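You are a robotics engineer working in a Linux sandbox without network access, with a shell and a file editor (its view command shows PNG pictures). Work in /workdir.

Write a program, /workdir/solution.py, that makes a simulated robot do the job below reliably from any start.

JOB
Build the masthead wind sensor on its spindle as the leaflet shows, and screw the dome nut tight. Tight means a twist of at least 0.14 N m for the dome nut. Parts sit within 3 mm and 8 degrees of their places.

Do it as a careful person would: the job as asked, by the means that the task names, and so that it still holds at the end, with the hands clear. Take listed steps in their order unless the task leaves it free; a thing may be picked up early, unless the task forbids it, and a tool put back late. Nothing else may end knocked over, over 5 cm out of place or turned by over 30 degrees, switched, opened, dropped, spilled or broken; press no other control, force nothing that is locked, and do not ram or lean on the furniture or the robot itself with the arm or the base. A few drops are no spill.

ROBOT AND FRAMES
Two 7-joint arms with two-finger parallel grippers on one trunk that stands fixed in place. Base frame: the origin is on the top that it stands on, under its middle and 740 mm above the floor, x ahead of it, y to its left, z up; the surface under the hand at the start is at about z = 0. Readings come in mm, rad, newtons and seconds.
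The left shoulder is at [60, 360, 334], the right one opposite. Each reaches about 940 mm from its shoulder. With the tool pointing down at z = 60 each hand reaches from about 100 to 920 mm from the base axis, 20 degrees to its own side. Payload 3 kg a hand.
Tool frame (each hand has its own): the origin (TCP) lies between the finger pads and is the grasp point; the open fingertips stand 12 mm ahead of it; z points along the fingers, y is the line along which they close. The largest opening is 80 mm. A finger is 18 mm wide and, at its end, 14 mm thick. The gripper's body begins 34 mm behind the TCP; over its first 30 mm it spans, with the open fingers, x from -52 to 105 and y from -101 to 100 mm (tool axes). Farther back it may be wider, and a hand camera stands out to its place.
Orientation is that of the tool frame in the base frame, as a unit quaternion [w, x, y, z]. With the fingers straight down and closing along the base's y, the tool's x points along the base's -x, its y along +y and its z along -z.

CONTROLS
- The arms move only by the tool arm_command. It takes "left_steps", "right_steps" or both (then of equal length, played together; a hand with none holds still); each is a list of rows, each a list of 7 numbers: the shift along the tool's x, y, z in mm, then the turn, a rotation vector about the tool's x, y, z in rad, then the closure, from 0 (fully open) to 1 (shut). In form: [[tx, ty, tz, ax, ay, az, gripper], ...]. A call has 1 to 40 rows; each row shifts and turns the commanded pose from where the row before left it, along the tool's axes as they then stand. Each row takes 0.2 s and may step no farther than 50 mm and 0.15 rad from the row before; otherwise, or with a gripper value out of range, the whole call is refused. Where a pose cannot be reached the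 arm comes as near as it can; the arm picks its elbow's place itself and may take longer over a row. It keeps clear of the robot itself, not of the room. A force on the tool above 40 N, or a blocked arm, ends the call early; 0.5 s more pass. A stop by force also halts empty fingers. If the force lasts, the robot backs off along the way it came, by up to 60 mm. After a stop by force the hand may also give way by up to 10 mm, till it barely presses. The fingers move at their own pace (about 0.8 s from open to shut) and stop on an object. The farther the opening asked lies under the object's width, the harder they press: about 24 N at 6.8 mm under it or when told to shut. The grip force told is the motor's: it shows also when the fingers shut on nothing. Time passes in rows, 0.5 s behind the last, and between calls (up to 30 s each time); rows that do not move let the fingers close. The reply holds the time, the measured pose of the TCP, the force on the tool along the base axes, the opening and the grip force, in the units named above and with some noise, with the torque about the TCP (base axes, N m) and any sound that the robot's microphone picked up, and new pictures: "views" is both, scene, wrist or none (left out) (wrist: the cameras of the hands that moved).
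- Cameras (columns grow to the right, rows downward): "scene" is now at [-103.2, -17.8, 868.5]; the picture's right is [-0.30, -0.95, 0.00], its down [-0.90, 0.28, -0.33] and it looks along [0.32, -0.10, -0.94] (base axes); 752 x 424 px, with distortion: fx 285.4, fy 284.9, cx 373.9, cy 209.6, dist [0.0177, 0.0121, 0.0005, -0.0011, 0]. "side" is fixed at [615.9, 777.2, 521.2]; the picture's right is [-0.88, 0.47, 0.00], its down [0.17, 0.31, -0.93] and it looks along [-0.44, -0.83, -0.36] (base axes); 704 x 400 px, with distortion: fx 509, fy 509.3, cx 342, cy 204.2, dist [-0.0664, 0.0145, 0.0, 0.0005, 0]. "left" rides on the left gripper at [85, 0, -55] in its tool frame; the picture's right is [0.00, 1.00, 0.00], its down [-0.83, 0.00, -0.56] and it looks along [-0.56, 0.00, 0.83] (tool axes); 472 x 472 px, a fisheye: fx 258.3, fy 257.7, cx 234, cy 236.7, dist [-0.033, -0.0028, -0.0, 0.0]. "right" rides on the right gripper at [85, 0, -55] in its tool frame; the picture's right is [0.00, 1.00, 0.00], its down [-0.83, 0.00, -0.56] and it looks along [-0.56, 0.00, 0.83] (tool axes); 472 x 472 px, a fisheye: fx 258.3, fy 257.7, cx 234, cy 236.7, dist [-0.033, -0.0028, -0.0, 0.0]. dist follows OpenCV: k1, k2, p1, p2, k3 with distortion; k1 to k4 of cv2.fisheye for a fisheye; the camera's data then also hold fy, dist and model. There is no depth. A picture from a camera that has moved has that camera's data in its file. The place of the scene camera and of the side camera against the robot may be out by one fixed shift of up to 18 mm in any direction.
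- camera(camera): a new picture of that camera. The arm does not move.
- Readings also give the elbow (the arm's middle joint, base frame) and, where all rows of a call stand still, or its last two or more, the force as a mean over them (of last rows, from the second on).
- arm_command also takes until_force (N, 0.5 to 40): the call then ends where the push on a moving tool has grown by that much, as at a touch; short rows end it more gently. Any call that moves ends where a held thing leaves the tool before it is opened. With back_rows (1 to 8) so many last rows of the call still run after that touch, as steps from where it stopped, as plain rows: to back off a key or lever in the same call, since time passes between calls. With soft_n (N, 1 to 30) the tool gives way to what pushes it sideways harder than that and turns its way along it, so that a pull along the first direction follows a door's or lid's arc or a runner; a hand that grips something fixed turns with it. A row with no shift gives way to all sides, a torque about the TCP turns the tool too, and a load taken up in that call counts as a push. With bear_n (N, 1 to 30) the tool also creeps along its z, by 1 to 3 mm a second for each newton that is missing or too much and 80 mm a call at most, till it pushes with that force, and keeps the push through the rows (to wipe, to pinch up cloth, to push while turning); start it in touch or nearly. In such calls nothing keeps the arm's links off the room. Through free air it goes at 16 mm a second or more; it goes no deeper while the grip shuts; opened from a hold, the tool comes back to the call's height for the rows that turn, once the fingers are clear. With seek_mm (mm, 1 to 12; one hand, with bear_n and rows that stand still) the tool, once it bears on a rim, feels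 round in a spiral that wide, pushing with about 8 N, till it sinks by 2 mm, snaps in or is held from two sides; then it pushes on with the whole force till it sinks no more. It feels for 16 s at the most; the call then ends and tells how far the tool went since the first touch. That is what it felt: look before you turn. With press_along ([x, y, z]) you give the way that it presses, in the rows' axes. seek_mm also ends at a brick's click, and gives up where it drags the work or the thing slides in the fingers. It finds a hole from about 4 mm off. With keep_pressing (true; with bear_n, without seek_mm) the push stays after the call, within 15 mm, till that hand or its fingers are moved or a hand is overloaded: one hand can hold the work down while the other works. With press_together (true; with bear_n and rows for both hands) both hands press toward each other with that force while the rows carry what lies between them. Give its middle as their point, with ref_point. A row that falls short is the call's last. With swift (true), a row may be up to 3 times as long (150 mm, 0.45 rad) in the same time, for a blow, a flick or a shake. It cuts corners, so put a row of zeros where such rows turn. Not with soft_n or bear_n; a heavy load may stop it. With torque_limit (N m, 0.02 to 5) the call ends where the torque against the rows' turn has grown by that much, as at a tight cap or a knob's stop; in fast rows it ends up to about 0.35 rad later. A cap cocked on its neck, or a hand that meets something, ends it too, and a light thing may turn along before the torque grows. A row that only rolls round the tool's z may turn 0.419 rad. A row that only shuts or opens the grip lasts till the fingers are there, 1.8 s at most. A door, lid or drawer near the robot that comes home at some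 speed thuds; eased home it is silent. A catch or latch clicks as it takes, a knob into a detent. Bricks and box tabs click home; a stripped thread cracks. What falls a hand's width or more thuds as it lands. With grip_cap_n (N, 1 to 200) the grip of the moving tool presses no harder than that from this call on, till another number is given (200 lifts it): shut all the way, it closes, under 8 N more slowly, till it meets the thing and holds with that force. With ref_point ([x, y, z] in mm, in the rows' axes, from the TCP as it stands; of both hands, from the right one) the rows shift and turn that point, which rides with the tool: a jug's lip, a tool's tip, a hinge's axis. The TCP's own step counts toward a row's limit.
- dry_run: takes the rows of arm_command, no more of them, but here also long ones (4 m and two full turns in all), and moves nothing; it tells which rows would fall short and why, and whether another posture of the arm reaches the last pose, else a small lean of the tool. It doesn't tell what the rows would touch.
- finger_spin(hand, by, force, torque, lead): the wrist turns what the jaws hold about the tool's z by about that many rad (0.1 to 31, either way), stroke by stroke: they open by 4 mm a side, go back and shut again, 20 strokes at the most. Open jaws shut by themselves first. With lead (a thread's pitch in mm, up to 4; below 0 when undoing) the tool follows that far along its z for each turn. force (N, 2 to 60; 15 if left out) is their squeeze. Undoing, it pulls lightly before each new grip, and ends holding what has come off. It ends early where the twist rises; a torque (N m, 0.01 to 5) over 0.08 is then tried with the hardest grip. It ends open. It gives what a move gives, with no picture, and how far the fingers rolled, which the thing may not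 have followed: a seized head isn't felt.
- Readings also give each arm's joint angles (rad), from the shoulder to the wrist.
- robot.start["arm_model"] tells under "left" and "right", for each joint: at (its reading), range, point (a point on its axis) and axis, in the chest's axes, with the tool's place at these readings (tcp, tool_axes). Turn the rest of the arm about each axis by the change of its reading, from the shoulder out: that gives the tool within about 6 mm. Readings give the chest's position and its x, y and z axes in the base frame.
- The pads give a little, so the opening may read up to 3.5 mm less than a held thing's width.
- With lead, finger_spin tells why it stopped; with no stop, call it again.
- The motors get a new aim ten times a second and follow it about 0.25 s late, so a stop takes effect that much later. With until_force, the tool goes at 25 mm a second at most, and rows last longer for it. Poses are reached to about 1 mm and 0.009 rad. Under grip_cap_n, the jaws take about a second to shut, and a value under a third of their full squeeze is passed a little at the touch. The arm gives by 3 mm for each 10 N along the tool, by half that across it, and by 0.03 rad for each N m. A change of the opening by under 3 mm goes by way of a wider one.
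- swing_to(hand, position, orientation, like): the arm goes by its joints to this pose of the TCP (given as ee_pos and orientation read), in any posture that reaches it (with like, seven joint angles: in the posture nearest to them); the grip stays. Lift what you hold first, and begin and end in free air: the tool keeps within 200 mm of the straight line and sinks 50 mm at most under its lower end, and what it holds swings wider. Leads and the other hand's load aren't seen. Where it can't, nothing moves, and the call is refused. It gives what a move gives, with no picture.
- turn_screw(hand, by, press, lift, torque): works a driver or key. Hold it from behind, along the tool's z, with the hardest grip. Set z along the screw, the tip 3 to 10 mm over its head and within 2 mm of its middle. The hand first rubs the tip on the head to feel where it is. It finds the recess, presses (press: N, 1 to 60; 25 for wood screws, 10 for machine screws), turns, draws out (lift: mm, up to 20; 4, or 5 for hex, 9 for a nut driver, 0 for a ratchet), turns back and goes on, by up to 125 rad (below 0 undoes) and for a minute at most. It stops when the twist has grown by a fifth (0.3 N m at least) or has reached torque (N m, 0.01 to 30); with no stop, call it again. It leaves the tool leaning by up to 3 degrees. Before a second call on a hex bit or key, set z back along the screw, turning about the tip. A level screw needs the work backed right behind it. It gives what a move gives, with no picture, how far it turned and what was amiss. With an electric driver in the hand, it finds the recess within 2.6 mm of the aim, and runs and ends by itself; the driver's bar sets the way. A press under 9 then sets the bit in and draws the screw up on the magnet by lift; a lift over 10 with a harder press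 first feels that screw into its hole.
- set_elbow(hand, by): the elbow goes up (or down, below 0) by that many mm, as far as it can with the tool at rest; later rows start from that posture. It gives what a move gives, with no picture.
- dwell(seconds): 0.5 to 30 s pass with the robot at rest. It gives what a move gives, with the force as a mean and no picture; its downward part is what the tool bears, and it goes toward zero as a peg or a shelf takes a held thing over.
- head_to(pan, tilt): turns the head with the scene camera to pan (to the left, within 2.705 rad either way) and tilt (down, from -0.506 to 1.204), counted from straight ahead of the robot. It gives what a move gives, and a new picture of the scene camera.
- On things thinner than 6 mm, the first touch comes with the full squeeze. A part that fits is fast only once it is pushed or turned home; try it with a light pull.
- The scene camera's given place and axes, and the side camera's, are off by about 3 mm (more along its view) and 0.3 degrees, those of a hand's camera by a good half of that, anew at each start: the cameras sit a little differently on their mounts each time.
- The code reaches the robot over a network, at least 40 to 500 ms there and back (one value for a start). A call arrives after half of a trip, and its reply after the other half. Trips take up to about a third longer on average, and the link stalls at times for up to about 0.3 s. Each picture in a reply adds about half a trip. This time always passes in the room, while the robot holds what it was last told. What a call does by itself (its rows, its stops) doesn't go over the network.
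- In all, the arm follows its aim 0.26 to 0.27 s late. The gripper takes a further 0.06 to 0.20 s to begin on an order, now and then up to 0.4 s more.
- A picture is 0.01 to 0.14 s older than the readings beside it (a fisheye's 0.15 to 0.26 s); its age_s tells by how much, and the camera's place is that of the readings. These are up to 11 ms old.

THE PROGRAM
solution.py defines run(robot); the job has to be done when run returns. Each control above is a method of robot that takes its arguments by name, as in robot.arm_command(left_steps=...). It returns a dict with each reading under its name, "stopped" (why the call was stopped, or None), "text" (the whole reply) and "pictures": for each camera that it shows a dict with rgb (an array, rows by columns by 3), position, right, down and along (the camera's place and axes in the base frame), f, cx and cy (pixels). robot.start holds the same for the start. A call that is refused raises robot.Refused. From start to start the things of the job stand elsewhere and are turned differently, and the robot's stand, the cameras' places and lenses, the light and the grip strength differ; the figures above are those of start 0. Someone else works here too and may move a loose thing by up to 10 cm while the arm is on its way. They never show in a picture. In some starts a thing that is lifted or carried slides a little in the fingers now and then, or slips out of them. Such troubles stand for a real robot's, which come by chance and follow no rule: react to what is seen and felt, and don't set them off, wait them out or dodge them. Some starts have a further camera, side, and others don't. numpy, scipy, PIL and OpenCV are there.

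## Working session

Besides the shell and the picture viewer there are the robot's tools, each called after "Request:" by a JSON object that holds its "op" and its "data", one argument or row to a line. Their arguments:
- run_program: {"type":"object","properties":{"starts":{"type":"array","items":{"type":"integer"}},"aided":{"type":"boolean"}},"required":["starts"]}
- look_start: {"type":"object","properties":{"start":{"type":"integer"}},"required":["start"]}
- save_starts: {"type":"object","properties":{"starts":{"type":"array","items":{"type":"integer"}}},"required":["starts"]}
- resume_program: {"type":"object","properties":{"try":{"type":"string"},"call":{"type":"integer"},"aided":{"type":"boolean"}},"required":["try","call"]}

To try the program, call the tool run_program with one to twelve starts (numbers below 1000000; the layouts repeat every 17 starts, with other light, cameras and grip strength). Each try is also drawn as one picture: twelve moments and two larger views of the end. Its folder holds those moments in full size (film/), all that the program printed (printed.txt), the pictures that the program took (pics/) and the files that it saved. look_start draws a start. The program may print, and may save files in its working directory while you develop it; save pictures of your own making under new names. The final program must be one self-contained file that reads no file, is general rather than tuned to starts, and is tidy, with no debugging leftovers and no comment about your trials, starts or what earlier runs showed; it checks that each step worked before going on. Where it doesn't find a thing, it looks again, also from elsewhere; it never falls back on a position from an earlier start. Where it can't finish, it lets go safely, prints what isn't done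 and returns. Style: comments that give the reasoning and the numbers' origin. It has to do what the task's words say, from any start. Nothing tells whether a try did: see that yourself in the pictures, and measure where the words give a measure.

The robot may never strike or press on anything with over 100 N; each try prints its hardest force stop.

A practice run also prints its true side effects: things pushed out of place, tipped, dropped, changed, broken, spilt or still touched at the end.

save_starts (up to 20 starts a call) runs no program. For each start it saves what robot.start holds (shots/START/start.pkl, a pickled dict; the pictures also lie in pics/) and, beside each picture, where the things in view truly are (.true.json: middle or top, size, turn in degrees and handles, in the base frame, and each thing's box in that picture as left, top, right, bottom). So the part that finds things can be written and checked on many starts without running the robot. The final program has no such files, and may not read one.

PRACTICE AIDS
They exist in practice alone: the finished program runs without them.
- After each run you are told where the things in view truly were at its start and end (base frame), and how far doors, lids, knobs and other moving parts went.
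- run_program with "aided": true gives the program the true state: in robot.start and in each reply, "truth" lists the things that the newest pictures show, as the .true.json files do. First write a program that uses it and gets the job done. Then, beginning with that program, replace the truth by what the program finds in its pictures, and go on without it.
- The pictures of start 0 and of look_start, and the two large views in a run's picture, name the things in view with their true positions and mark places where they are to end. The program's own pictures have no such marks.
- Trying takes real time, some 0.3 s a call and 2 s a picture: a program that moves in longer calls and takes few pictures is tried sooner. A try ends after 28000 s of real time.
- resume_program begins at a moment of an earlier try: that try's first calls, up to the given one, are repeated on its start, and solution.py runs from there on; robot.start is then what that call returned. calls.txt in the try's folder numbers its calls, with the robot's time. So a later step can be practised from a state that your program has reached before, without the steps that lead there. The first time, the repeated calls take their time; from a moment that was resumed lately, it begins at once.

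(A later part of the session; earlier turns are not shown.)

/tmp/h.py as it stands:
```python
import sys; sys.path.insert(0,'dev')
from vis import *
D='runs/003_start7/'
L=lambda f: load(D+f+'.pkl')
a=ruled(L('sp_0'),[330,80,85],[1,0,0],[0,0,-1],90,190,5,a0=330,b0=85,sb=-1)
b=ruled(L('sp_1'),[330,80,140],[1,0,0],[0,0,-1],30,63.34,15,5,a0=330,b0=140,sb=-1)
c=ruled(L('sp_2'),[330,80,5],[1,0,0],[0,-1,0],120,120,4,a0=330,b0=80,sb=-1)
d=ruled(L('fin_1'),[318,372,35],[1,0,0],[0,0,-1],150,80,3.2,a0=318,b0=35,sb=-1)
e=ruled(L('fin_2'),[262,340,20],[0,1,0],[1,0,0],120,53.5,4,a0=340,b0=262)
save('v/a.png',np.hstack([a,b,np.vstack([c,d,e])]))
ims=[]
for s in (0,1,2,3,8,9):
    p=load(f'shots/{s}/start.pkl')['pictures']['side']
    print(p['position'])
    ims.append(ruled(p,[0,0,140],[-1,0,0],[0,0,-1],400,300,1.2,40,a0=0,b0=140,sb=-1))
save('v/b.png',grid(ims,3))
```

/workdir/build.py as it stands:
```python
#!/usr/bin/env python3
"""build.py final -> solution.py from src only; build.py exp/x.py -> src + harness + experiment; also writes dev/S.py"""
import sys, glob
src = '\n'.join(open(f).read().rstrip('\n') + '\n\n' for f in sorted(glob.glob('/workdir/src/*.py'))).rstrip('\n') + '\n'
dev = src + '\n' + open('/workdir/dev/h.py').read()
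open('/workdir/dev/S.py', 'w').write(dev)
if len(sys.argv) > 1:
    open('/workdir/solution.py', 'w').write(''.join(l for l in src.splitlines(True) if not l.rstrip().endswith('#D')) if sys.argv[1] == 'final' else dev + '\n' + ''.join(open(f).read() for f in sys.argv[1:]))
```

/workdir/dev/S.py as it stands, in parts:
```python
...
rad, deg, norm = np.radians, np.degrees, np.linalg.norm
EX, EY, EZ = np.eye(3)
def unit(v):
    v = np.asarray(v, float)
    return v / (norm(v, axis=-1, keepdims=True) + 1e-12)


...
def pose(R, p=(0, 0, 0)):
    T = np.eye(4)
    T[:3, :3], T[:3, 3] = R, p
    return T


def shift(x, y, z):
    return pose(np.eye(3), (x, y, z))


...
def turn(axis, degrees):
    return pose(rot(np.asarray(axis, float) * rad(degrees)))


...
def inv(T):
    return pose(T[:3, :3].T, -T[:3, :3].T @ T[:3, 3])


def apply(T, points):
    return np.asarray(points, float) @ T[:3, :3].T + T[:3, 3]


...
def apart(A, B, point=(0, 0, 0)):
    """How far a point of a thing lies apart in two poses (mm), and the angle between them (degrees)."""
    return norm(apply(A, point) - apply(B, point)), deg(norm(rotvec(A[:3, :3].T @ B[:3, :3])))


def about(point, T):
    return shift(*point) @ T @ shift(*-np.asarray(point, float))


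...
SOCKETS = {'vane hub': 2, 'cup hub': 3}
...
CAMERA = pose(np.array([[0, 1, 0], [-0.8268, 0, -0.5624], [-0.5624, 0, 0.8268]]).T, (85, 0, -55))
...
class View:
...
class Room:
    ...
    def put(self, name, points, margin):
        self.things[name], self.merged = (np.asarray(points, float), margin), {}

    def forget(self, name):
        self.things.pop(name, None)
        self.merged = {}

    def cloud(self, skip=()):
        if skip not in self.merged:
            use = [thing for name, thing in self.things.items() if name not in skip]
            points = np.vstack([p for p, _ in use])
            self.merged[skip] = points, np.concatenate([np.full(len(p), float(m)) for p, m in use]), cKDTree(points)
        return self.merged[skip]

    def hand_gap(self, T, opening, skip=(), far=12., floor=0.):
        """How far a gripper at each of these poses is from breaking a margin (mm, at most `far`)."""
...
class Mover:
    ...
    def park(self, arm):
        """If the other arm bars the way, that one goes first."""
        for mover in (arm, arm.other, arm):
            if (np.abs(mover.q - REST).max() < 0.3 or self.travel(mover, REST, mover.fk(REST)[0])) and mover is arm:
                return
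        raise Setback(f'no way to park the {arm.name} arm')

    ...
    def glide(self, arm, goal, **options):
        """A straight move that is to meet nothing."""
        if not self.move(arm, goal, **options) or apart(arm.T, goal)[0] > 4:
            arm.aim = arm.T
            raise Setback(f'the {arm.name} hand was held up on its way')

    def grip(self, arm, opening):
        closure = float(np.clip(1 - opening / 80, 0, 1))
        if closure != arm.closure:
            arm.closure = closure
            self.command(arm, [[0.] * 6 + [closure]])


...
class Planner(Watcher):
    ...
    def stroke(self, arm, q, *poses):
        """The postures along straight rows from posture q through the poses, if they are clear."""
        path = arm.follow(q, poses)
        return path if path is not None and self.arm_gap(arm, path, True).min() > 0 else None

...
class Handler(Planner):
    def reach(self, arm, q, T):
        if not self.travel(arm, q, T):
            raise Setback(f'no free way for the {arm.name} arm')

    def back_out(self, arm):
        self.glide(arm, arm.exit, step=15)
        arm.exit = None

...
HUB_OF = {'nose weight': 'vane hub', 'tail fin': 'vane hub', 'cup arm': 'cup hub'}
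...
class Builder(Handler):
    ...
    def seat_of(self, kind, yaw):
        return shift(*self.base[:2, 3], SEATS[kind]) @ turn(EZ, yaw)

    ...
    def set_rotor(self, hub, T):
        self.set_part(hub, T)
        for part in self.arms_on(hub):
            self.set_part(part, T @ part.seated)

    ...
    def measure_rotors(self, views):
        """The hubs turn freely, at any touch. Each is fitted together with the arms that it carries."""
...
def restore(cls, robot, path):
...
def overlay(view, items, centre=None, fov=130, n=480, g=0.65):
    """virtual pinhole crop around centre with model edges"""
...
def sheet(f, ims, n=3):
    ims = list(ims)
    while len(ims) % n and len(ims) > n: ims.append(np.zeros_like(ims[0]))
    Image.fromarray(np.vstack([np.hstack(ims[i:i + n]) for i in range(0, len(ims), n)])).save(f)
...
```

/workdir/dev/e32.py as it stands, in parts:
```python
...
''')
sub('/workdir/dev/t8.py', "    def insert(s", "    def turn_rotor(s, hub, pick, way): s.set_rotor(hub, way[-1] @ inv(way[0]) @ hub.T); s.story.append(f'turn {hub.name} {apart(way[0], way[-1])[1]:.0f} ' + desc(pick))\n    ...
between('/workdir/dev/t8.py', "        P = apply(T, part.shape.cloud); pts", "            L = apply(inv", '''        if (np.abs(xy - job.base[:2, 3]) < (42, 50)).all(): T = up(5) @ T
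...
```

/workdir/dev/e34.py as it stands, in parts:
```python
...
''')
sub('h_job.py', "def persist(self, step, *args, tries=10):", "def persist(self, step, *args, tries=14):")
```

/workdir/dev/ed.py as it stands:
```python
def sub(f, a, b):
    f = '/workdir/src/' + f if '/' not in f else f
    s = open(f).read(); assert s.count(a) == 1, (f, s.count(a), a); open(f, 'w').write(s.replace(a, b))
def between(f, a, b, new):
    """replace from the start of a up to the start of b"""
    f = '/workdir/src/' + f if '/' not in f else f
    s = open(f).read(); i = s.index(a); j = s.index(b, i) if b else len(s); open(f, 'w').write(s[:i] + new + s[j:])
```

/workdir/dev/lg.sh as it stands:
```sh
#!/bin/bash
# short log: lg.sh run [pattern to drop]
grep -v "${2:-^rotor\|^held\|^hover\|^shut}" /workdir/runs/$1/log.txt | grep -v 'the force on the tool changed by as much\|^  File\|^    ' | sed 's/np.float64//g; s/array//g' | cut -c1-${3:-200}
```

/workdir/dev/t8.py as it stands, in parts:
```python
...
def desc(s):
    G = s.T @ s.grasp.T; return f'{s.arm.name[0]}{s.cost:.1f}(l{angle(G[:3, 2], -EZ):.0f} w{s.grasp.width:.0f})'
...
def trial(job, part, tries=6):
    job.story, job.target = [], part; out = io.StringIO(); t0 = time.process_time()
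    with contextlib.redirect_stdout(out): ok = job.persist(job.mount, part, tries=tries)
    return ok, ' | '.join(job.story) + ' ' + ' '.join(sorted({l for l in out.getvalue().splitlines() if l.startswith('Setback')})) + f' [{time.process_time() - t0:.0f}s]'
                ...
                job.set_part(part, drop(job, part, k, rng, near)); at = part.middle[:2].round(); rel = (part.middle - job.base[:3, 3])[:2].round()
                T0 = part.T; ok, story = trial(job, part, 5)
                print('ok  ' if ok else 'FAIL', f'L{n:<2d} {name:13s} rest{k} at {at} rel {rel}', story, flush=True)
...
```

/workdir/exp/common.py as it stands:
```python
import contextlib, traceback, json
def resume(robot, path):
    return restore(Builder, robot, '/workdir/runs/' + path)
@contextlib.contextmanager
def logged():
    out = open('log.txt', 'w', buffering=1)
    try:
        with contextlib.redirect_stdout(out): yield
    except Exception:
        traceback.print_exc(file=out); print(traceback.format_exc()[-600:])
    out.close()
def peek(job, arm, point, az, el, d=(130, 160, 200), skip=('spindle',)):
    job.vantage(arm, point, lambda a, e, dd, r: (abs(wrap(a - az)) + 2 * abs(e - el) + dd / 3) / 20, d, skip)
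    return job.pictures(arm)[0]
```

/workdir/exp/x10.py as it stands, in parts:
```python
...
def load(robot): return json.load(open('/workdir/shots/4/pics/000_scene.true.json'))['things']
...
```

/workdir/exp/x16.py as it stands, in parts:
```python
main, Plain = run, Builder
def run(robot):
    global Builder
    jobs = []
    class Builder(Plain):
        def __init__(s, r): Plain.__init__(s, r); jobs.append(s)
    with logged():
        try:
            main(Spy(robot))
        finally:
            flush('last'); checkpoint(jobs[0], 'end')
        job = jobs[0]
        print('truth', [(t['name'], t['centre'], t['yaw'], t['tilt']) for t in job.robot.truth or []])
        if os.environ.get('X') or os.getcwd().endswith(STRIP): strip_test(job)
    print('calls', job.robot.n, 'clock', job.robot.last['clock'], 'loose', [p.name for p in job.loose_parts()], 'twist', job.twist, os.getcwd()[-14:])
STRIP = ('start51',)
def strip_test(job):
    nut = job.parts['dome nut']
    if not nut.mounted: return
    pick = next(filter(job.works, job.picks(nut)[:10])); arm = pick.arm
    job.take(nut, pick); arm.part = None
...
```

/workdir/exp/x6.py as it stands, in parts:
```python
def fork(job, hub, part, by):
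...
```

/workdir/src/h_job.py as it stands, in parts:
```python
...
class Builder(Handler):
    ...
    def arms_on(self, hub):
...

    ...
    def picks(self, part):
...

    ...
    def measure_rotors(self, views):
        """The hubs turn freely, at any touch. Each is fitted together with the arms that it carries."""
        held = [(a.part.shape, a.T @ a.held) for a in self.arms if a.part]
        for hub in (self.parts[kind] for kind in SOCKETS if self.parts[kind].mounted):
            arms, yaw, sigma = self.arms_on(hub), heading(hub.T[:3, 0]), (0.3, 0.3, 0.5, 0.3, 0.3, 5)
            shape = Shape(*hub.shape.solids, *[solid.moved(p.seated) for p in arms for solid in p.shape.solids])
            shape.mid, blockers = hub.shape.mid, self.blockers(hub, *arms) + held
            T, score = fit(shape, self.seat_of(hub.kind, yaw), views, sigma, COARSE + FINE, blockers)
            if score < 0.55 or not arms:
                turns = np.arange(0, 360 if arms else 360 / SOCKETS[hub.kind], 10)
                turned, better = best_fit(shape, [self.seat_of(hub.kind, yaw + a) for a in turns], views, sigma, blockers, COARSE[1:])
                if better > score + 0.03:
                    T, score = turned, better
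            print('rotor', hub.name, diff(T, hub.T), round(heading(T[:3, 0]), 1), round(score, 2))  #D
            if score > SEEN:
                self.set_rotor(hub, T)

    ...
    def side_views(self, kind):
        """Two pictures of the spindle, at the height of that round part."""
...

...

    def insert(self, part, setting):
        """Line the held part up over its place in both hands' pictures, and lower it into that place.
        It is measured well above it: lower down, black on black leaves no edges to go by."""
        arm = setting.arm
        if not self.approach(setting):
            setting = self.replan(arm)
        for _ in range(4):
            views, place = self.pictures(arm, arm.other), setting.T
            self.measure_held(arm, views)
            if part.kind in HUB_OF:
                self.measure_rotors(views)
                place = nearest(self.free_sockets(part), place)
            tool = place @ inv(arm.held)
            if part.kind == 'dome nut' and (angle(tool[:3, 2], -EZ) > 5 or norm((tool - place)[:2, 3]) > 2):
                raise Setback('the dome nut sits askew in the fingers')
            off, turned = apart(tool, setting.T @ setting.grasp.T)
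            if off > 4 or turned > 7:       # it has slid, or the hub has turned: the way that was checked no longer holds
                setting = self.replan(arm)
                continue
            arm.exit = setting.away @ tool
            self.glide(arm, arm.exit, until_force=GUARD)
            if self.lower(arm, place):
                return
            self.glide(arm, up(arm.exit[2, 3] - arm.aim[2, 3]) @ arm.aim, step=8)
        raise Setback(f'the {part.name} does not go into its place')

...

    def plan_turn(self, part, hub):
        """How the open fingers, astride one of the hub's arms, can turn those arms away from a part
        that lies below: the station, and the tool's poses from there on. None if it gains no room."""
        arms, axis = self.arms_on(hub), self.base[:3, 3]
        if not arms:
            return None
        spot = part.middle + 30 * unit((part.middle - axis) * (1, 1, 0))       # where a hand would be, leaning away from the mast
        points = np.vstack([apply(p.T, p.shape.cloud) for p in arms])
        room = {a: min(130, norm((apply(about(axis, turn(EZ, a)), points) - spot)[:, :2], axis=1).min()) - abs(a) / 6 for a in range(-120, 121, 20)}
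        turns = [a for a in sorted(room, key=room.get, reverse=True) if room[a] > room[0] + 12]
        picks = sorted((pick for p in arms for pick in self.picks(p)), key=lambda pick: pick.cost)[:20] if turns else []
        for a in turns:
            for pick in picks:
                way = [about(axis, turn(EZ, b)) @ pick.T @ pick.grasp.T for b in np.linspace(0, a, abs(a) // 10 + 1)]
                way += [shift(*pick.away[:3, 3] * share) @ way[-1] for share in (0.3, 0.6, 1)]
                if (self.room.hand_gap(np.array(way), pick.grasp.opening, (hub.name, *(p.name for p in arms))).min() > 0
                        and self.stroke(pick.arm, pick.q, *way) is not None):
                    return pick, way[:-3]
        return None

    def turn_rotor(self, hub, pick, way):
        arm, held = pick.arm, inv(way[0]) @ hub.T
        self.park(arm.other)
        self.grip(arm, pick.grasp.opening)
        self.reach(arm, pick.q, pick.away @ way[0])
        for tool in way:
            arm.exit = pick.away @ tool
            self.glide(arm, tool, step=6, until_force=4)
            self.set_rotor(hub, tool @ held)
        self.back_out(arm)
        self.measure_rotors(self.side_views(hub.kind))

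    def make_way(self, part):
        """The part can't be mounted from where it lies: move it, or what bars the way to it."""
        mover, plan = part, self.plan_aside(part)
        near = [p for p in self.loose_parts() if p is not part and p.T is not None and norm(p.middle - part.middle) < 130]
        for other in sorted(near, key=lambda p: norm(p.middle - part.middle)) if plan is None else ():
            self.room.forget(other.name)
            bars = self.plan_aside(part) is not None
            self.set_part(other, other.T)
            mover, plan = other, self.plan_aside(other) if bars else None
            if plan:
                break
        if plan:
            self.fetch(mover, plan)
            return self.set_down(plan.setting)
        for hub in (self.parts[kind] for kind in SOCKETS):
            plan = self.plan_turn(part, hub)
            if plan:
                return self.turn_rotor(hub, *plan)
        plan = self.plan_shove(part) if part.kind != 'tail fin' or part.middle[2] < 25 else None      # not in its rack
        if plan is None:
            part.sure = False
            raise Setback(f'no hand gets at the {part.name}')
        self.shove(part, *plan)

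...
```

```bash
cd /workdir; dev/lg.sh 034_start66 '^xx' 330
```

```text
plan cup arm 1 right 1.9 left 0.3
hover cup arm 1 right d=[-0.06 -0.1   0.02] r=[ 0.1 -0.5 -0.7] 0.77
shut right cup arm 1 34.6 36.5 0
held cup arm 1 2 d=[-1.5   1.07  0.01] r=[ 0.1 -0.2 -1.4] 0.72
shut left cup arm 1 6.8 7.4 0
held cup arm 1 2 d=[-1.02 -0.    0.31] r=[-0.  -0.7  0. ] 0.81
rotor vane hub d=[ 0.34  0.18 -0.21] r=[-0.1 -0.2  0.4] 91.4 0.8
rotor cup hub d=[0.26 0.14 0.26] r=[-0.4  0.5 -5.5] 57.7 0.68
down cup arm 1 d=[0.32 0.62 0.32] r=[-0.1 -0.1  0.2] [0.1 0.4 1.6]
rotor vane hub d=[-0.05  0.33 -0.17] r=[0.2 0.1 0.2] 91.6 0.77
rotor cup hub d=[ 0.01  0.21 -0.34] r=[0.1 0.  1.7] 59.3 0.7
placed cup arm 1 d=[-0.12 -0.2  -0.74] r=[2.9 1.1 0.4] 0.83
plan cup arm 2 right 0.6 left 0.6
hover cup arm 2 right d=[-0.03 -0.46 -0.06] r=[ 0.3 -0.3 -0.1] 0.78
shut right cup arm 2 34.4 36.5 0
held cup arm 2 2 d=[-0.6   0.88  0.24] r=[-0.5  0.4 -1.4] 0.8
shut left cup arm 2 6.8 7.4 0
held cup arm 2 2 d=[-0.32 -0.    1.52] r=[-0.   3.1 -0. ] 0.65
rotor vane hub d=[ 0.19 -0.29  0.35] r=[-0.1  0.1  0. ] 91.6 0.82
rotor cup hub d=[-0.08  0.1   0.17] r=[0.  0.  0.7] 60.1 0.71
EARLY
rotor vane hub d=[-0.1  -0.06 -0.09] r=[-0.1 -0.  -0.1] 91.6 0.8
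rotor cup hub d=[ 0.01 -0.17  0.03] r=[-0.1 -0.  -0.1] 60.0 0.64
placed cup arm 2 d=[-0.05 -0.33 -0.18] r=[-1.6 -2.7 -0.4] 0.7
placed cup arm 1 d=[ 0.02 -0.45 -0.  ] r=[ 5.6 -0.3  0.7] 0.71
True
truth [('vane hub', [320.0, 80.0, 77.0], 90.0, 0), ('spacer collar', [320.0, 80.0, 99.0], -91.0, 0), ('cup hub', [320.0, 80.0, 122.0], 179.0, 0), ('tail fin', [319.0, 152.0, 88.0], 90.0, 4), ('nose weight', [320.0, 43.0, 80.0], -90.0, 4), ('cup arm', [277.0, 86.0, 130.0], 179.0, 4), ('cup arm', [336.0, 40.0, 130.0], -61.0, 4), (
TURN vane hub tail fin left 1.7 [26.1  0.   8.6] 80.0
rotor vane hub d=[-0.18 -0.09  0.22] r=[ 0.  -0.1 30. ] 41.6 0.4
rotor cup hub d=[0.12 0.34 0.12] r=[ -0.6  -0.7 -68.9] -8.9 0.67
truth [('vane hub', [320.0, 80.0, 77.0], 17.0, 0), ('spacer collar', [320.0, 80.0, 99.0], -159.0, 1), ('cup hub', [320.0, 80.0, 122.0], 111.0, 1), ('tail fin', [390.0, 100.0, 88.0], 17.0, 5), ('nose weight', [284.0, 69.0, 80.0], -163.0, 4), ('cup arm', [310.0, 122.0, 130.0], 111.0, 4), ('cup arm', [289.0, 50.0, 130.0], -129.0, 4
TURN cup hub cup arm 1 left 0.4 [10.  0. 13.] 100.0
rotor vane hub d=[0.06 0.06 0.28] r=[  0.7   0.1 -80.2] -38.6 0.76
rotor cup hub d=[-0.56  0.73 -0.12] r=[ 0.  -0.1  9.5] -99.4 0.72
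truth [('vane hub', [320.0, 80.0, 77.0], -39.0, 0), ('spacer collar', [320.0, 80.0, 99.0], 111.0, 0), ('cup hub', [320.0, 80.0, 122.0], 21.0, 0), ('tail fin', [376.0, 34.0, 89.0], -39.0, 5), ('nose weight', [291.0, 104.0, 80.0], 141.0, 4), ('cup arm', [362.0, 90.0, 130.0], 21.0, 4), ('cup arm', [291.0, 112.0, 130.0], 141.0, 5), 
TURN vane hub nose weight left 3.8 [93.9  0.  14.4] 80.0
rotor vane hub d=[-0.12  0.16 -0.35] r=[-1.  -0.1 -4.1] 37.3 0.72
rotor cup hub d=[0.19 0.13 0.57] r=[ 0.2 -0.  74.2] -25.1 0.71
truth [('vane hub', [320.0, 80.0, 77.0], 36.0, 0), ('spacer collar', [320.0, 80.0, 99.0], -175.0, 0), ('cup hub', [320.0, 80.0, 122.0], 95.0, 0), ('tail fin', [378.0, 123.0, 88.0], 36.0, 4), ('nose weight', [290.0, 58.0, 80.0], -144.0, 4), ('cup arm', [322.0, 123.0, 130.0], 95.0, 4), ('cup arm', [282.0, 61.0, 130.0], -145.0, 5),
TURN cup hub cup arm 2 right 0.5 [10.  0. 13.] 100.0
rotor vane hub d=[-0.08 -0.12 -0.01] r=[ 0.2 -0.6 86.4] 123.7 0.78
rotor cup hub d=[ 0.55  0.2  -0.55] r=[  0.3  -0.2 -12. ] 62.8 0.69
truth [('vane hub', [320.0, 80.0, 77.0], 123.0, 0), ('spacer collar', [320.0, 80.0, 99.0], -88.0, 0), ('cup hub', [320.0, 80.0, 122.0], -178.0, 0), ('tail fin', [281.0, 141.0, 88.0], 123.0, 4), ('nose weight', [340.0, 48.0, 80.0], -57.0, 3), ('cup arm', [277.0, 84.0, 130.0], -178.0, 4), ('cup arm', [339.0, 41.0, 130.0], -57.0, 4
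TURN vane hub tail fin right 2.1 [56.1  0.   8.6] 80.0
rotor vane hub d=[ 0.02 -0.31 -0.09] r=[0.7 0.6 3.3] 47.0 0.73
rotor cup hub d=[ 0.29 -0.19  0.1 ] r=[ -0.1   0.2 -74.4] -11.5 0.66
truth [('vane hub', [320.0, 80.0, 77.0], 46.0, 0), ('spacer collar', [320.0, 80.0, 99.0], -162.0, 0), ('cup hub', [320.0, 80.0, 122.0], 108.0, 0), ('tail fin', [370.0, 132.0, 88.0], 46.0, 4), ('nose weight', [294.0, 52.0, 80.0], -134.0, 4), ('cup arm', [312.0, 122.0, 130.0], 108.0, 4), ('cup arm', [288.0, 51.0, 130.0], -132.0, 4
SHOVE [ 58.89 -34.     0.  ] [ 0.  0. -1.] [343.16 -83.48   6.75]
[ 402.35 -118.59    6.75] [{'centre': [312.0, 122.0, 130.0], 'yaw': 108.0, 'tilt': 4}, {'centre': [288.0, 51.0, 130.0], 'yaw': -132.0, 'tilt': 4}, {'centre': [392.0, -111.0, 7.0], 'yaw': -96.0, 'tilt': 88}]
plan cup arm 3 right 0.4 left 0.3
hover cup arm 3 right d=[0.15 0.14 0.05] r=[ 0.1  0.4 -0.3] 0.71
shut right cup arm 3 34.2 36.5 0
held cup arm 3 2 d=[-0.82  0.37 -0.61] r=[ 1.4  0.1 -1.7] 0.77
shut left cup arm 3 6.6 7.4 0
held cup arm 3 2 d=[-1.55 -0.    0.46] r=[-0.  -0.1 -0. ] 0.75
rotor vane hub d=[ 0.   -0.04 -0.31] r=[0.  0.3 0.3] 47.3 0.75
rotor cup hub d=[-0.47 -0.2  -0.17] r=[0.4 0.2 0.2] -11.3 0.65
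down cup arm 3 d=[ 0.68 -0.35  0.48] r=[-0.   0.   0.1] [ 1.2 -0.4  0.2]
rotor vane hub d=[-0.01  0.18  0.2 ] r=[ 0.1 -0.2  0.2] 47.5 0.76
rotor cup hub d=[ 0.04  0.14 -0.18] r=[ 0.1 -0.  -0.3] -11.6 0.63
placed cup arm 3 d=[ 0.57  0.6  -1.05] r=[ 3.   2.  -0.8] 0.83
placed cup arm 1 d=[-0.27 -0.45 -0.48] r=[ 2.4 -2.7 -0.2] 0.72
placed cup arm 2 d=[0.05 0.47 0.64] r=[-5.6 -0.3 -0.6] 0.75
Traceback (most recent call last):
_pickle.PicklingError: Can't pickle <class '<run_path>.Builder'>: import of module '<run_path>' failed
```

```bash
cd /workdir; ls runs/034_start66/pics | head -60 | tr '\n' ' '; cat runs/034_start66/pics/$(ls runs/034_start66/pics | grep json | sed -n 6p) | head -c 900; grep -n "camera" runs/034_start66/calls.txt | sed -n '40,75p' | tr '\n' ';'
```

```text
305_right.json 305_right.png 320_right.json 320_right.png 321_left.json 321_left.png 334_left.json 334_left.png 335_right.json 335_right.png 341_left.json 341_left.png 342_right.json 342_right.png 348_right.json 348_right.png 360_right.json 360_right.png 361_left.json 361_left.png 374_left.json 374_left.png 375_right.json 375_right.png 381_left.json 381_left.png 382_right.json 382_right.png 401_left.json 401_left.png 405_left.json 405_left.png 424_left.json 424_left.png 429_left.json 429_left.png 448_left.json 448_left.png 453_left.json 453_left.png 477_left.json 477_left.png 483_left.json 483_left.png 502_left.json 502_left.png 507_left.json 507_left.png 518_right.json 518_right.png 522_right.json 522_right.png 526_right.json 526_right.png 540_right.json 540_right.png 541_left.json 541_left.png 554_left.json 554_left.png {"position": [291.2, 133.8, 256.2], "right": [0.884, 0.4674, 0.001], "down": [0.388, -0.735, 0.5561], "along": [0.2608, -0.4912, -0.8311], "f": 258.3, "cx": 234.0, "cy": 236.7, "fy":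 257.7, "dist": [-0.033, -0.0028, -0.0, 0.0], "model": "fisheye", "age_s": 0.242}203:203 446.1 s camera;207:207 452.4 s camera;216:216 475.6 s camera;225:225 490.3 s camera;226:226 490.5 s camera;232:232 501.2 s camera;233:233 501.3 s camera;240:240 520.6 s camera;249:249 535.9 s camera;250:250 536.0 s camera;256:256 545.9 s camera;257:257 546.0 s camera;266:266 570.5 s camera;280:280 597.8 s camera;281:281 597.9 s camera;293:293 619.3 s camera;294:294 619.4 s camera;300:300 631.8 s camera;301:301 631.9 s camera;307:307 648.2 s camera;318:318 670.6 s camera;319:319 670.7 s camera;331:331 691.4 s camera;332:332 691.5 s camera;338:338 700.6 s camera;339:339 700.7 s camera;357:357 735.6 s camera;361:361 741.3 s camera;379:379 779.1 s camera;384:384 789.0 s camera;402:402 826.1 s camera;407:407 833.5 s camera;430:430 878.4 s camera;436:436 889.5 s camera;454:454 927.1 s camera;459:459 934.5 s camera;
```

```bash
cd /workdir/dev; cat > t13.py <<'E'
from t8 import *
import json
def view(run, name, job):
    d = json.load(open(f'/workdir/runs/{run}/pics/{name}.json')); d['rgb'] = np.array(Image.open(f'/workdir/runs/{run}/pics/{name}.png').convert('RGB'))
    M = pose(np.array([d['right'], d['down'], d['along']]).T, d['position']); arm = getattr(job, name.split('_')[1])
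    return View(d, M, np.zeros(6), [(M @ inv(CAMERA), 18)])
if __name__ == '__main__':
    job = restore(Builder, None, '/workdir/runs/030_start66/ck_cuparm2.pkl')
    vs = [view('034_start66', n, job) for n in ('401_left', '405_left')]
    v, c = job.parts['vane hub'], job.parts['cup hub']
    job.set_rotor(v, job.seat_of('vane hub', 11.6)); job.set_rotor(c, job.seat_of('cup hub', 60))
    job.measure_rotors(vs); job.measure_rotors(vs)
    sheet('/workdir/v/a.png', [overlay(w, [(p.shape, p.T) for p in job.parts.values() if p.mounted and p.kind in HUB_OF], job.base[:3, 3] + 90 * EZ, 260, 600) for w in vs], 2)
E
python3 t13.py
```

```text
rotor vane hub d=[0.83 0.46 0.47] r=[-0.2  0.1 30.5] 42.1 0.36
rotor cup hub d=[ 1.57  0.29 -0.57] r=[ -1.    0.1 -70.1] -10.1 0.62
rotor vane hub d=[0.65 0.53 0.5 ] r=[-0.2  0.1 29.4] 41.0 0.37
rotor cup hub d=[-0.04 -0.23 -0.04] r=[-0.1 -0.4  0.3] -9.9 0.61
```

View /workdir/v/a.png

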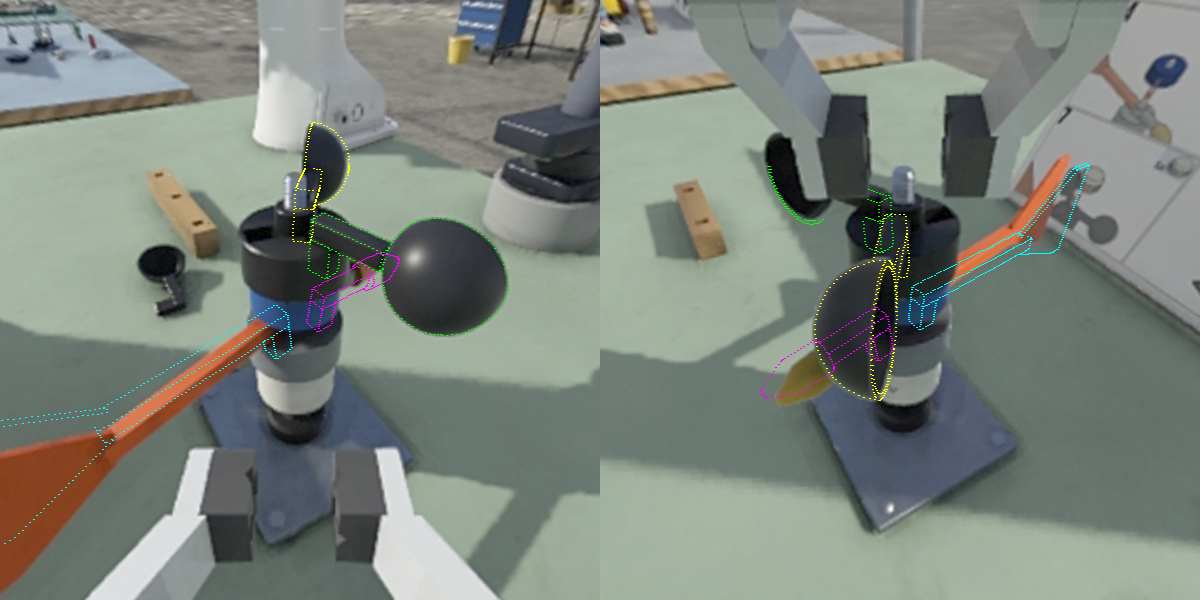

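```bash
cd /workdir/dev; cat > e35.py <<'E'
from ed import *
sub('h_job.py', "                turns = np.arange(0, 360 if arms else 360 / SOCKETS[hub.kind], 10)\n",
 "                turns = np.arange(0, 360, 4) if arms else np.arange(0, 360 / SOCKETS[hub.kind], 10)     # the fin's tip moves far\n")
between('h_job.py', "    def plan_turn(", "    def make_way(", '''    def plan_turn(self, part):
        """How the open fingers, astride a mounted arm, can turn the arms away from a part that lies
        below them: the station, and the tool's poses from there on. None if that gains no room.
        The hubs rub on each other through the collar, so they mostly turn together."""
        arms, axis = [p for p in self.parts.values() if p.mounted and p.hub], self.base[:3, 3]
        if not arms:
            return None
        spot = part.middle + 30 * unit((part.middle - axis) * (1, 1, 0))       # where a hand would be, leaning away from the mast
        points = np.vstack([apply(p.T, p.shape.cloud) for p in arms])
        room = {a: min(130, norm((apply(about(axis, turn(EZ, a)), points) - spot)[:, :2], axis=1).min()) - abs(a) / 8 for a in range(-150, 151, 15)}
        turns = [a for a in sorted(room, key=room.get, reverse=True) if room[a] > room[0] + 10]
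        forks = sorted(((pick, p.hub) for p in arms for pick in self.picks(p)), key=lambda fork: fork[0].cost)[:30] if turns else []
        for a in turns:
            for pick, hub in forks:
                way = [about(axis, turn(EZ, b)) @ pick.T @ pick.grasp.T for b in np.linspace(0, a, abs(a) // 15 + 1)]
                out = [shift(*pick.away[:3, 3] * share) @ way[-1] for share in (0.3, 0.6, 1)]
                if (self.room.hand_gap(np.array(way + out), pick.grasp.opening, (hub.name, *(p.name for p in self.arms_on(hub)))).min() > 0
                        and self.stroke(pick.arm, pick.q, *way, *out) is not None):
                    return pick, way
        return None

    def turn_rotors(self, pick, way):
        arm, hubs, swept = pick.arm, [self.parts[kind] for kind in SOCKETS if self.parts[kind].mounted], []
        self.park(arm.other)
        self.grip(arm, pick.grasp.opening)
        self.reach(arm, pick.q, pick.away @ way[0])
        for last, tool in zip([way[0], *way], way):
            arm.exit = pick.away @ tool
            self.glide(arm, tool, step=6, until_force=4)
            for hub in hubs:
                self.set_rotor(hub, tool @ inv(last) @ hub.T)
                swept += [apply(p.T, p.shape.cloud[::3]) for p in self.arms_on(hub)]
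        self.back_out(arm)
        self.room.put('swept', np.vstack(swept), 6)     # until they are seen, the arms may be anywhere along the way
        try:
            self.measure_rotors(self.side_views('cup hub'))
        finally:
            self.room.forget('swept')

''')
sub('h_job.py', '''        for hub in (self.parts[kind] for kind in SOCKETS):
            plan = self.plan_turn(part, hub)
            if plan:
                return self.turn_rotor(hub, *plan)
''', '''        plan = self.plan_turn(part)
        if plan:
            return self.turn_rotors(*plan)
''')
between('/workdir/dev/t8.py', "    def turn_rotor(", "    def insert(s", '''    def turn_rotors(s, pick, way):
        for hub in SOCKETS:
            if s.parts[hub].mounted: s.set_rotor(s.parts[hub], way[-1] @ inv(way[0]) @ s.parts[hub].T)
        s.story.append(f'turn {apart(way[0], way[-1])[1]:.0f} ' + desc(pick))
''')
sub('/workdir/dev/t8.py', "trial(job, part, 5)", "trial(job, part, 8)")
E
python3 e35.py; cd ..; python3 build.py; cd dev; time python3 t13.py; (python3 t8.py 43 14 100 'cup arm 3' 'cup arm 2' > /tmp/a.txt 2>&1 & python3 t8.py 44 6 100  'spacer collar' 'dome nut' > /tmp/b.txt 2>&1 & )
```

```text
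rotor vane hub d=[1.6  0.49 0.14] r=[0.7 0.5 5.8] 17.4 0.65
rotor cup hub d=[ 1.57  0.29 -0.58] r=[ -1.    0.1 -70.2] -10.2 0.62
rotor vane hub d=[-0.43 -0.27  0.29] r=[-0.6 -0.3  0.2] 17.6 0.68
rotor cup hub d=[-0.04 -0.24 -0.04] r=[-0.1 -0.4  0.3] -9.9 0.61
real	0m36.908s
user	0m36.538s
sys	0m0.194s
```

```bash
cd /workdir; sed -i "s/^STRIP = .*/STRIP = ('nothing',)/" exp/x16.py; python3 build.py exp/common.py exp/x16.py
```

```text
(no output)
```

Request:
{"op": "run_program", "data": {
  "starts": [67,68,69,70]
}}

```text
start 67: the program ran to its end; ended at 1120 s after 456 calls; force stops 0; side effects: none; picture: runs/035_start67/film.png
truly, at the start (base frame, mm): vane hub middle [114.0, 206.0, 15.0], turned -165.0 degrees; spacer collar middle [190.0, 143.0, 8.0], turned -69.0 degrees; cup hub middle [447.0, -146.0, 15.0], turned 47.0 degrees; tail fin middle [318.0, 272.0, 34.0], turned 0.0 degrees; nose weight middle [373.0, 117.0, 7.0], turned 159.0 degrees; cup arm middle [500.0, 6.0, 7.0], turned 85.0 degrees; cup arm middle [150.0, -12.0, 7.0], turned 45.0 degrees; cup arm middle [389.0, 24.0, 7.0], turned 173.0 degrees; dome nut middle [356.0, -166.0, 11.0], turned -151.0 degrees; leaflet middle [637.0, 0.0, 133.0], turned -98.0 degrees
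truly, at the end (base frame, mm): vane hub middle [320.0, -20.0, 77.0], turned -89.0 degrees; spacer collar middle [320.0, -20.0, 99.0], turned -113.0 degrees; cup hub middle [320.0, -20.0, 122.0], turned 59.0 degrees; tail fin middle [319.0, 52.0, 88.0], turned 91.0 degrees; nose weight middle [321.0, -58.0, 80.0], turned -89.0 degrees; cup arm middle [335.0, -60.0, 130.0], turned -61.0 degrees; cup arm middle [277.0, -13.0, 130.0], turned 179.0 degrees; cup arm middle [347.0, 14.0, 130.0], turned 59.0 degrees; dome nut middle [320.0, -20.0, 147.0], turned -70.0 degrees
calls 456 clock 1120.1 loose [] twist 0.45 ns/035_start67

start 68: the program ran to its end; ended at 1111 s after 437 calls; force stops 0; side effects: none; picture: runs/035_start68/film.png
truly, at the start (base frame, mm): vane hub middle [87.0, 25.0, 15.0], turned 118.0 degrees; spacer collar middle [91.0, 165.0, 8.0], turned 43.0 degrees; cup hub middle [317.0, -32.0, 15.0], turned -93.0 degrees; tail fin middle [218.0, 272.0, 34.0], turned 0.0 degrees; nose weight middle [278.0, 140.0, 7.0], turned 136.0 degrees; cup arm middle [306.0, -355.0, 7.0], turned -5.0 degrees; cup arm middle [302.0, -181.0, 7.0], turned 70.0 degrees; cup arm middle [82.0, -108.0, 7.0], turned 153.0 degrees; dome nut middle [165.0, -161.0, 11.0], turned -70.0 degrees; leaflet middle [470.0, 33.0, 133.0], turned -88.0 degrees
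truly, at the end (base frame, mm): vane hub middle [220.0, -20.0, 77.0], turned 89.0 degrees; spacer collar middle [220.0, -20.0, 99.0], turned 8.0 degrees; cup hub middle [220.0, -20.0, 122.0], turned -56.0 degrees; tail fin middle [222.0, 52.0, 88.0], turned 89.0 degrees; nose weight middle [219.0, -57.0, 80.0], turned -91.0 degrees; cup arm middle [240.0, -58.0, 130.0], turned -56.0 degrees; cup arm middle [177.0, -17.0, 130.0], turned -176.0 degrees; cup arm middle [244.0, 16.0, 130.0], turned 64.0 degrees; dome nut middle [220.0, -20.0, 147.0], turned -31.0 degrees
calls 437 clock 1111.4 loose [] twist 0.6 ns/035_start68

start 69: the program ran to its end; ended at 1064 s after 426 calls; force stops 0; side effects: none; picture: runs/035_start69/film.png
truly, at the start (base frame, mm): vane hub middle [176.0, 187.0, 15.0], turned 12.0 degrees; spacer collar middle [425.0, 21.0, 8.0], turned 177.0 degrees; cup hub middle [282.0, -142.0, 15.0], turned -109.0 degrees; tail fin middle [318.0, 272.0, 34.0], turned 0.0 degrees; nose weight middle [313.0, 196.0, 7.0], turned 19.0 degrees; cup arm middle [458.0, -57.0, 7.0], turned 129.0 degrees; cup arm middle [321.0, 38.0, 8.0], turned 65.0 degrees; cup arm middle [402.0, -395.0, 7.0], turned 49.0 degrees; dome nut middle [182.0, -138.0, 11.0], turned -6.0 degrees; leaflet middle [633.0, -70.0, 133.0], turned -99.0 degrees
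truly, at the end (base frame, mm): vane hub middle [320.0, -20.0, 77.0], turned 90.0 degrees; spacer collar middle [320.0, -20.0, 99.0], turned 141.0 degrees; cup hub middle [320.0, -20.0, 122.0], turned -60.0 degrees; tail fin middle [320.0, 52.0, 88.0], turned 90.0 degrees; nose weight middle [320.0, -58.0, 80.0], turned -90.0 degrees; cup arm middle [277.0, -15.0, 130.0], turned -180.0 degrees; cup arm middle [337.0, -60.0, 130.0], turned -60.0 degrees; cup arm middle [346.0, 15.0, 130.0], turned 60.0 degrees; dome nut middle [320.0, -20.0, 147.0], turned 38.0 degrees
calls 426 clock 1064.2 loose [] twist 0.37 ns/035_start69

start 70: the program ran to its end; ended at 1328 s after 531 calls; force stops 0; side effects: none; picture: runs/035_start70/film.png
truly, at the start (base frame, mm): vane hub middle [274.0, -157.0, 15.0], turned 32.0 degrees; spacer collar middle [132.0, 164.0, 8.0], turned 140.0 degrees; cup hub middle [461.0, 19.0, 15.0], turned 30.0 degrees; tail fin middle [318.0, 272.0, 34.0], turned 0.0 degrees; nose weight middle [380.0, 96.0, 7.0], turned 94.0 degrees; cup arm middle [166.0, -50.0, 7.0], turned -17.0 degrees; cup arm middle [371.0, -185.0, 7.0], turned -31.0 degrees; cup arm middle [171.0, -97.0, 7.0], turned 151.0 degrees; dome nut middle [439.0, 176.0, 11.0], turned 133.0 degrees; leaflet middle [648.0, -41.0, 133.0], turned -85.0 degrees
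truly, at the end (base frame, mm): vane hub middle [320.0, -20.0, 77.0], turned 91.0 degrees; spacer collar middle [320.0, -20.0, 99.0], turned 97.0 degrees; cup hub middle [320.0, -20.0, 122.0], turned 62.0 degrees; tail fin middle [319.0, 52.0, 88.0], turned 91.0 degrees; nose weight middle [321.0, -58.0, 80.0], turned -89.0 degrees; cup arm middle [277.0, -16.0, 130.0], turned -178.0 degrees; cup arm middle [345.0, 15.0, 130.0], turned 62.0 degrees; cup arm middle [338.0, -59.0, 130.0], turned -58.0 degrees; dome nut middle [320.0, -20.0, 147.0], turned 13.0 degrees
calls 531 clock 1327.9 loose [] twist 0.39 ns/035_start70
```

```bash
cd /workdir; for r in 67 68 69 70; do echo == $r; grep -v "^rotor\|^shut\|^hover\|^held\|^down\|^placed\|^plan\|checkpoint\|spin\|^6.30\|changed by as much\|^truth" runs/035_start$r/log.txt | sed 's/np.float64//g' | cut -c1-220; done; cat /tmp/a.txt /tmp/b.txt | cut -c1-220 | grep -c ^ok;  cat /tmp/a.txt /tmp/b.txt | cut -c1-260 | grep -v ^ok
```

```text
== 67
search vane hub [114. 206.] 1.36; nose weight [372. 116.] 1.11; tail fin [319. 272.] 1.18; spacer collar [190. 143.] 1.33; cup hub [ 446. -149.] 1.27; cup arm 1 [388.  23.] 1.10; cup arm 2 [151. -16.] 1.07; cup arm 3 [49
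cal left 4 0.83 [319.95 -20.18] [ 0.2  -0.57  0.57] [-0.04  0.1  -0.06]
cal right 4 0.88 [319.97 -19.85] [ 1.4   1.16 -2.82] [0.04 0.17 0.06]
sought tail fin d=[ 0.15  0.59 -0.1 ] r=[-0.9 -0.1 -1.4] [-0.1  0.3  0.5]
REFUSED right 3 [-0.53  0.54  1.77  2.51 -0.5   1.06 -2.26] [-0.36  0.07  1.44  2.49 -0.03  1.   -1.35] [-0.65 -0.25 -0.01  2.3   0.    1.1  -0.  ]
   [395] arm_command stopped: stopped in row 4 (left hand): it sank and bears again, or is held from two sides; the commanded pose is now the measured one
sought cup arm 3 d=[-1.66  0.94  0.73] r=[ 0.  -0.3  1. ] [-0.2 -0.4  1. ]
0.017 [] [] []
twists [0.23 0.23 0.25 0.31 0.45] [] [] []
The sensor is built; the dome nut is tight at 0.45 N m.
== 68
search vane hub [86. 26.] 1.19; nose weight [275. 139.] 1.10; tail fin [216. 270.] 1.04; spacer collar [ 89. 164.] 1.34; cup hub [317. -32.] 1.26; cup arm 1 [ 305. -355.] 1.12; cup arm 2 [  80. -107.] 1.10; cup arm 3 [ 3
cal right 4 0.86 [219.98 -20.03] [-0.04  0.27  0.63] [-0.06 -0.03  0.03]
cal left 4 0.84 [220.18 -20.01] [ 1.68  0.91 -3.66] [-0.14  0.22 -0.12]
   [130] arm_command stopped: stopped in row 4 (right hand): it sank and bears again, or is held from two sides; the commanded pose is now the measured one
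sought nose weight d=[-1.06 -0.41  0.73] r=[ 0.3 -0.  -0.5] [-0.7  0.2  1.4]
sought tail fin d=[-0.09  1.94  0.18] r=[-0.2  0.1  1.4] [0.3 0.9 3.4]
5.812 [] [] []
twists [0.23 0.21 0.2  0.23 0.21 0.27 0.6 ] [] [] []
The sensor is built; the dome nut is tight at 0.60 N m.
== 69
search vane hub [177. 188.] 1.34; nose weight [312. 198.] 0.95; tail fin [318. 271.] 1.04; spacer collar [427.  20.] 1.15; cup hub [ 281. -144.] 1.35; cup arm 1 [ 401. -396.] 1.20; cup arm 2 [457. -59.] 1.14; cup arm 3 [
cal left 4 0.83 [320.09 -19.83] [-1.7  -0.66  4.15] [-0.    0.19  0.23]
cal right 4 0.88 [320.  -19.9] [ 0.55  1.19 -3.1 ] [-0.09  0.1  -0.1 ]
Setback: the spacer collar is not where it was.
5.794 [] [] []
twists [0.23 0.25 0.23 0.23 0.37] [] [] []
The sensor is built; the dome nut is tight at 0.37 N m.
== 70
search vane hub [ 273. -158.] 1.32; nose weight [381.  93.] 1.08; tail fin [318. 269.] 1.09; spacer collar [131. 162.] 1.34; cup hub [459.  16.] 1.10; cup arm 1 [ 369. -186.] 1.20; cup arm 2 [170. -98.] 1.07; cup arm 3 [
cal right 4 0.85 [320.11 -19.84] [ 0.79  0.76 -0.89] [-0.09  0.09  0.02]
cal left 4 0.76 [320.06 -19.89] [ 1.05 -0.28  1.45] [ 0.04  0.32 -0.04]
   [96] arm_command stopped: stopped in row 4 (left hand): the held thing left the tool; the commanded pose is now the measured one
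slip vane hub 0.1 stopped in row 4 (left hand): the held thing left the tool; the commanded pose is now the measured one
Setback: the vane hub slipped in the fingers.
   [185] arm_command stopped: stopped in row 1 (right hand): the held thing left the tool; the commanded pose is now the measured one
slip tail fin 0.0 None
Setback: the tail fin slipped in the fingers.
   [220] arm_command stopped: stopped in row 4 (right hand): it sank and bears again, or is held from two sides; the commanded pose is now the measured one
sought tail fin d=[ 0.07  0.54 -0.71] r=[-0.5  0.1 -0.8] [-2.2  0.5  1.4]
   [308] arm_command stopped: stopped in row 1 (left hand): the held thing left the tool; the commanded pose is now the measured one
slip cup arm 1 0.0 None
Setback: the cup arm 1 slipped in the fingers.
5.55 [] [] []
twists [0.2  0.39] [] [] []
The sensor is built; the dome nut is tight at 0.39 N m.
84
FAIL L0  cup arm 2     rest0 at [184. -14.] rel [-36.   6.] turn 150 l0.5(l0 w7) Setback: no hand gets at the cup arm 2. [210s]
FAIL L14 dome nut      rest2 at [339.  61.] rel [ 69. -69.] turn 45 r0.6(l0 w7) | r1.0(l32 w36)-r1.5(l32 w36) aside | r0.8(l32 w36)-r1.5(l32 w36) aside | r0.8(l32 w36)-r1.5(l32 w36) aside | r0.8(l32 w36)-r1.5(l32 w36) aside | r0.8(l32 w36)-r1.5(l32 w36) aside 
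```

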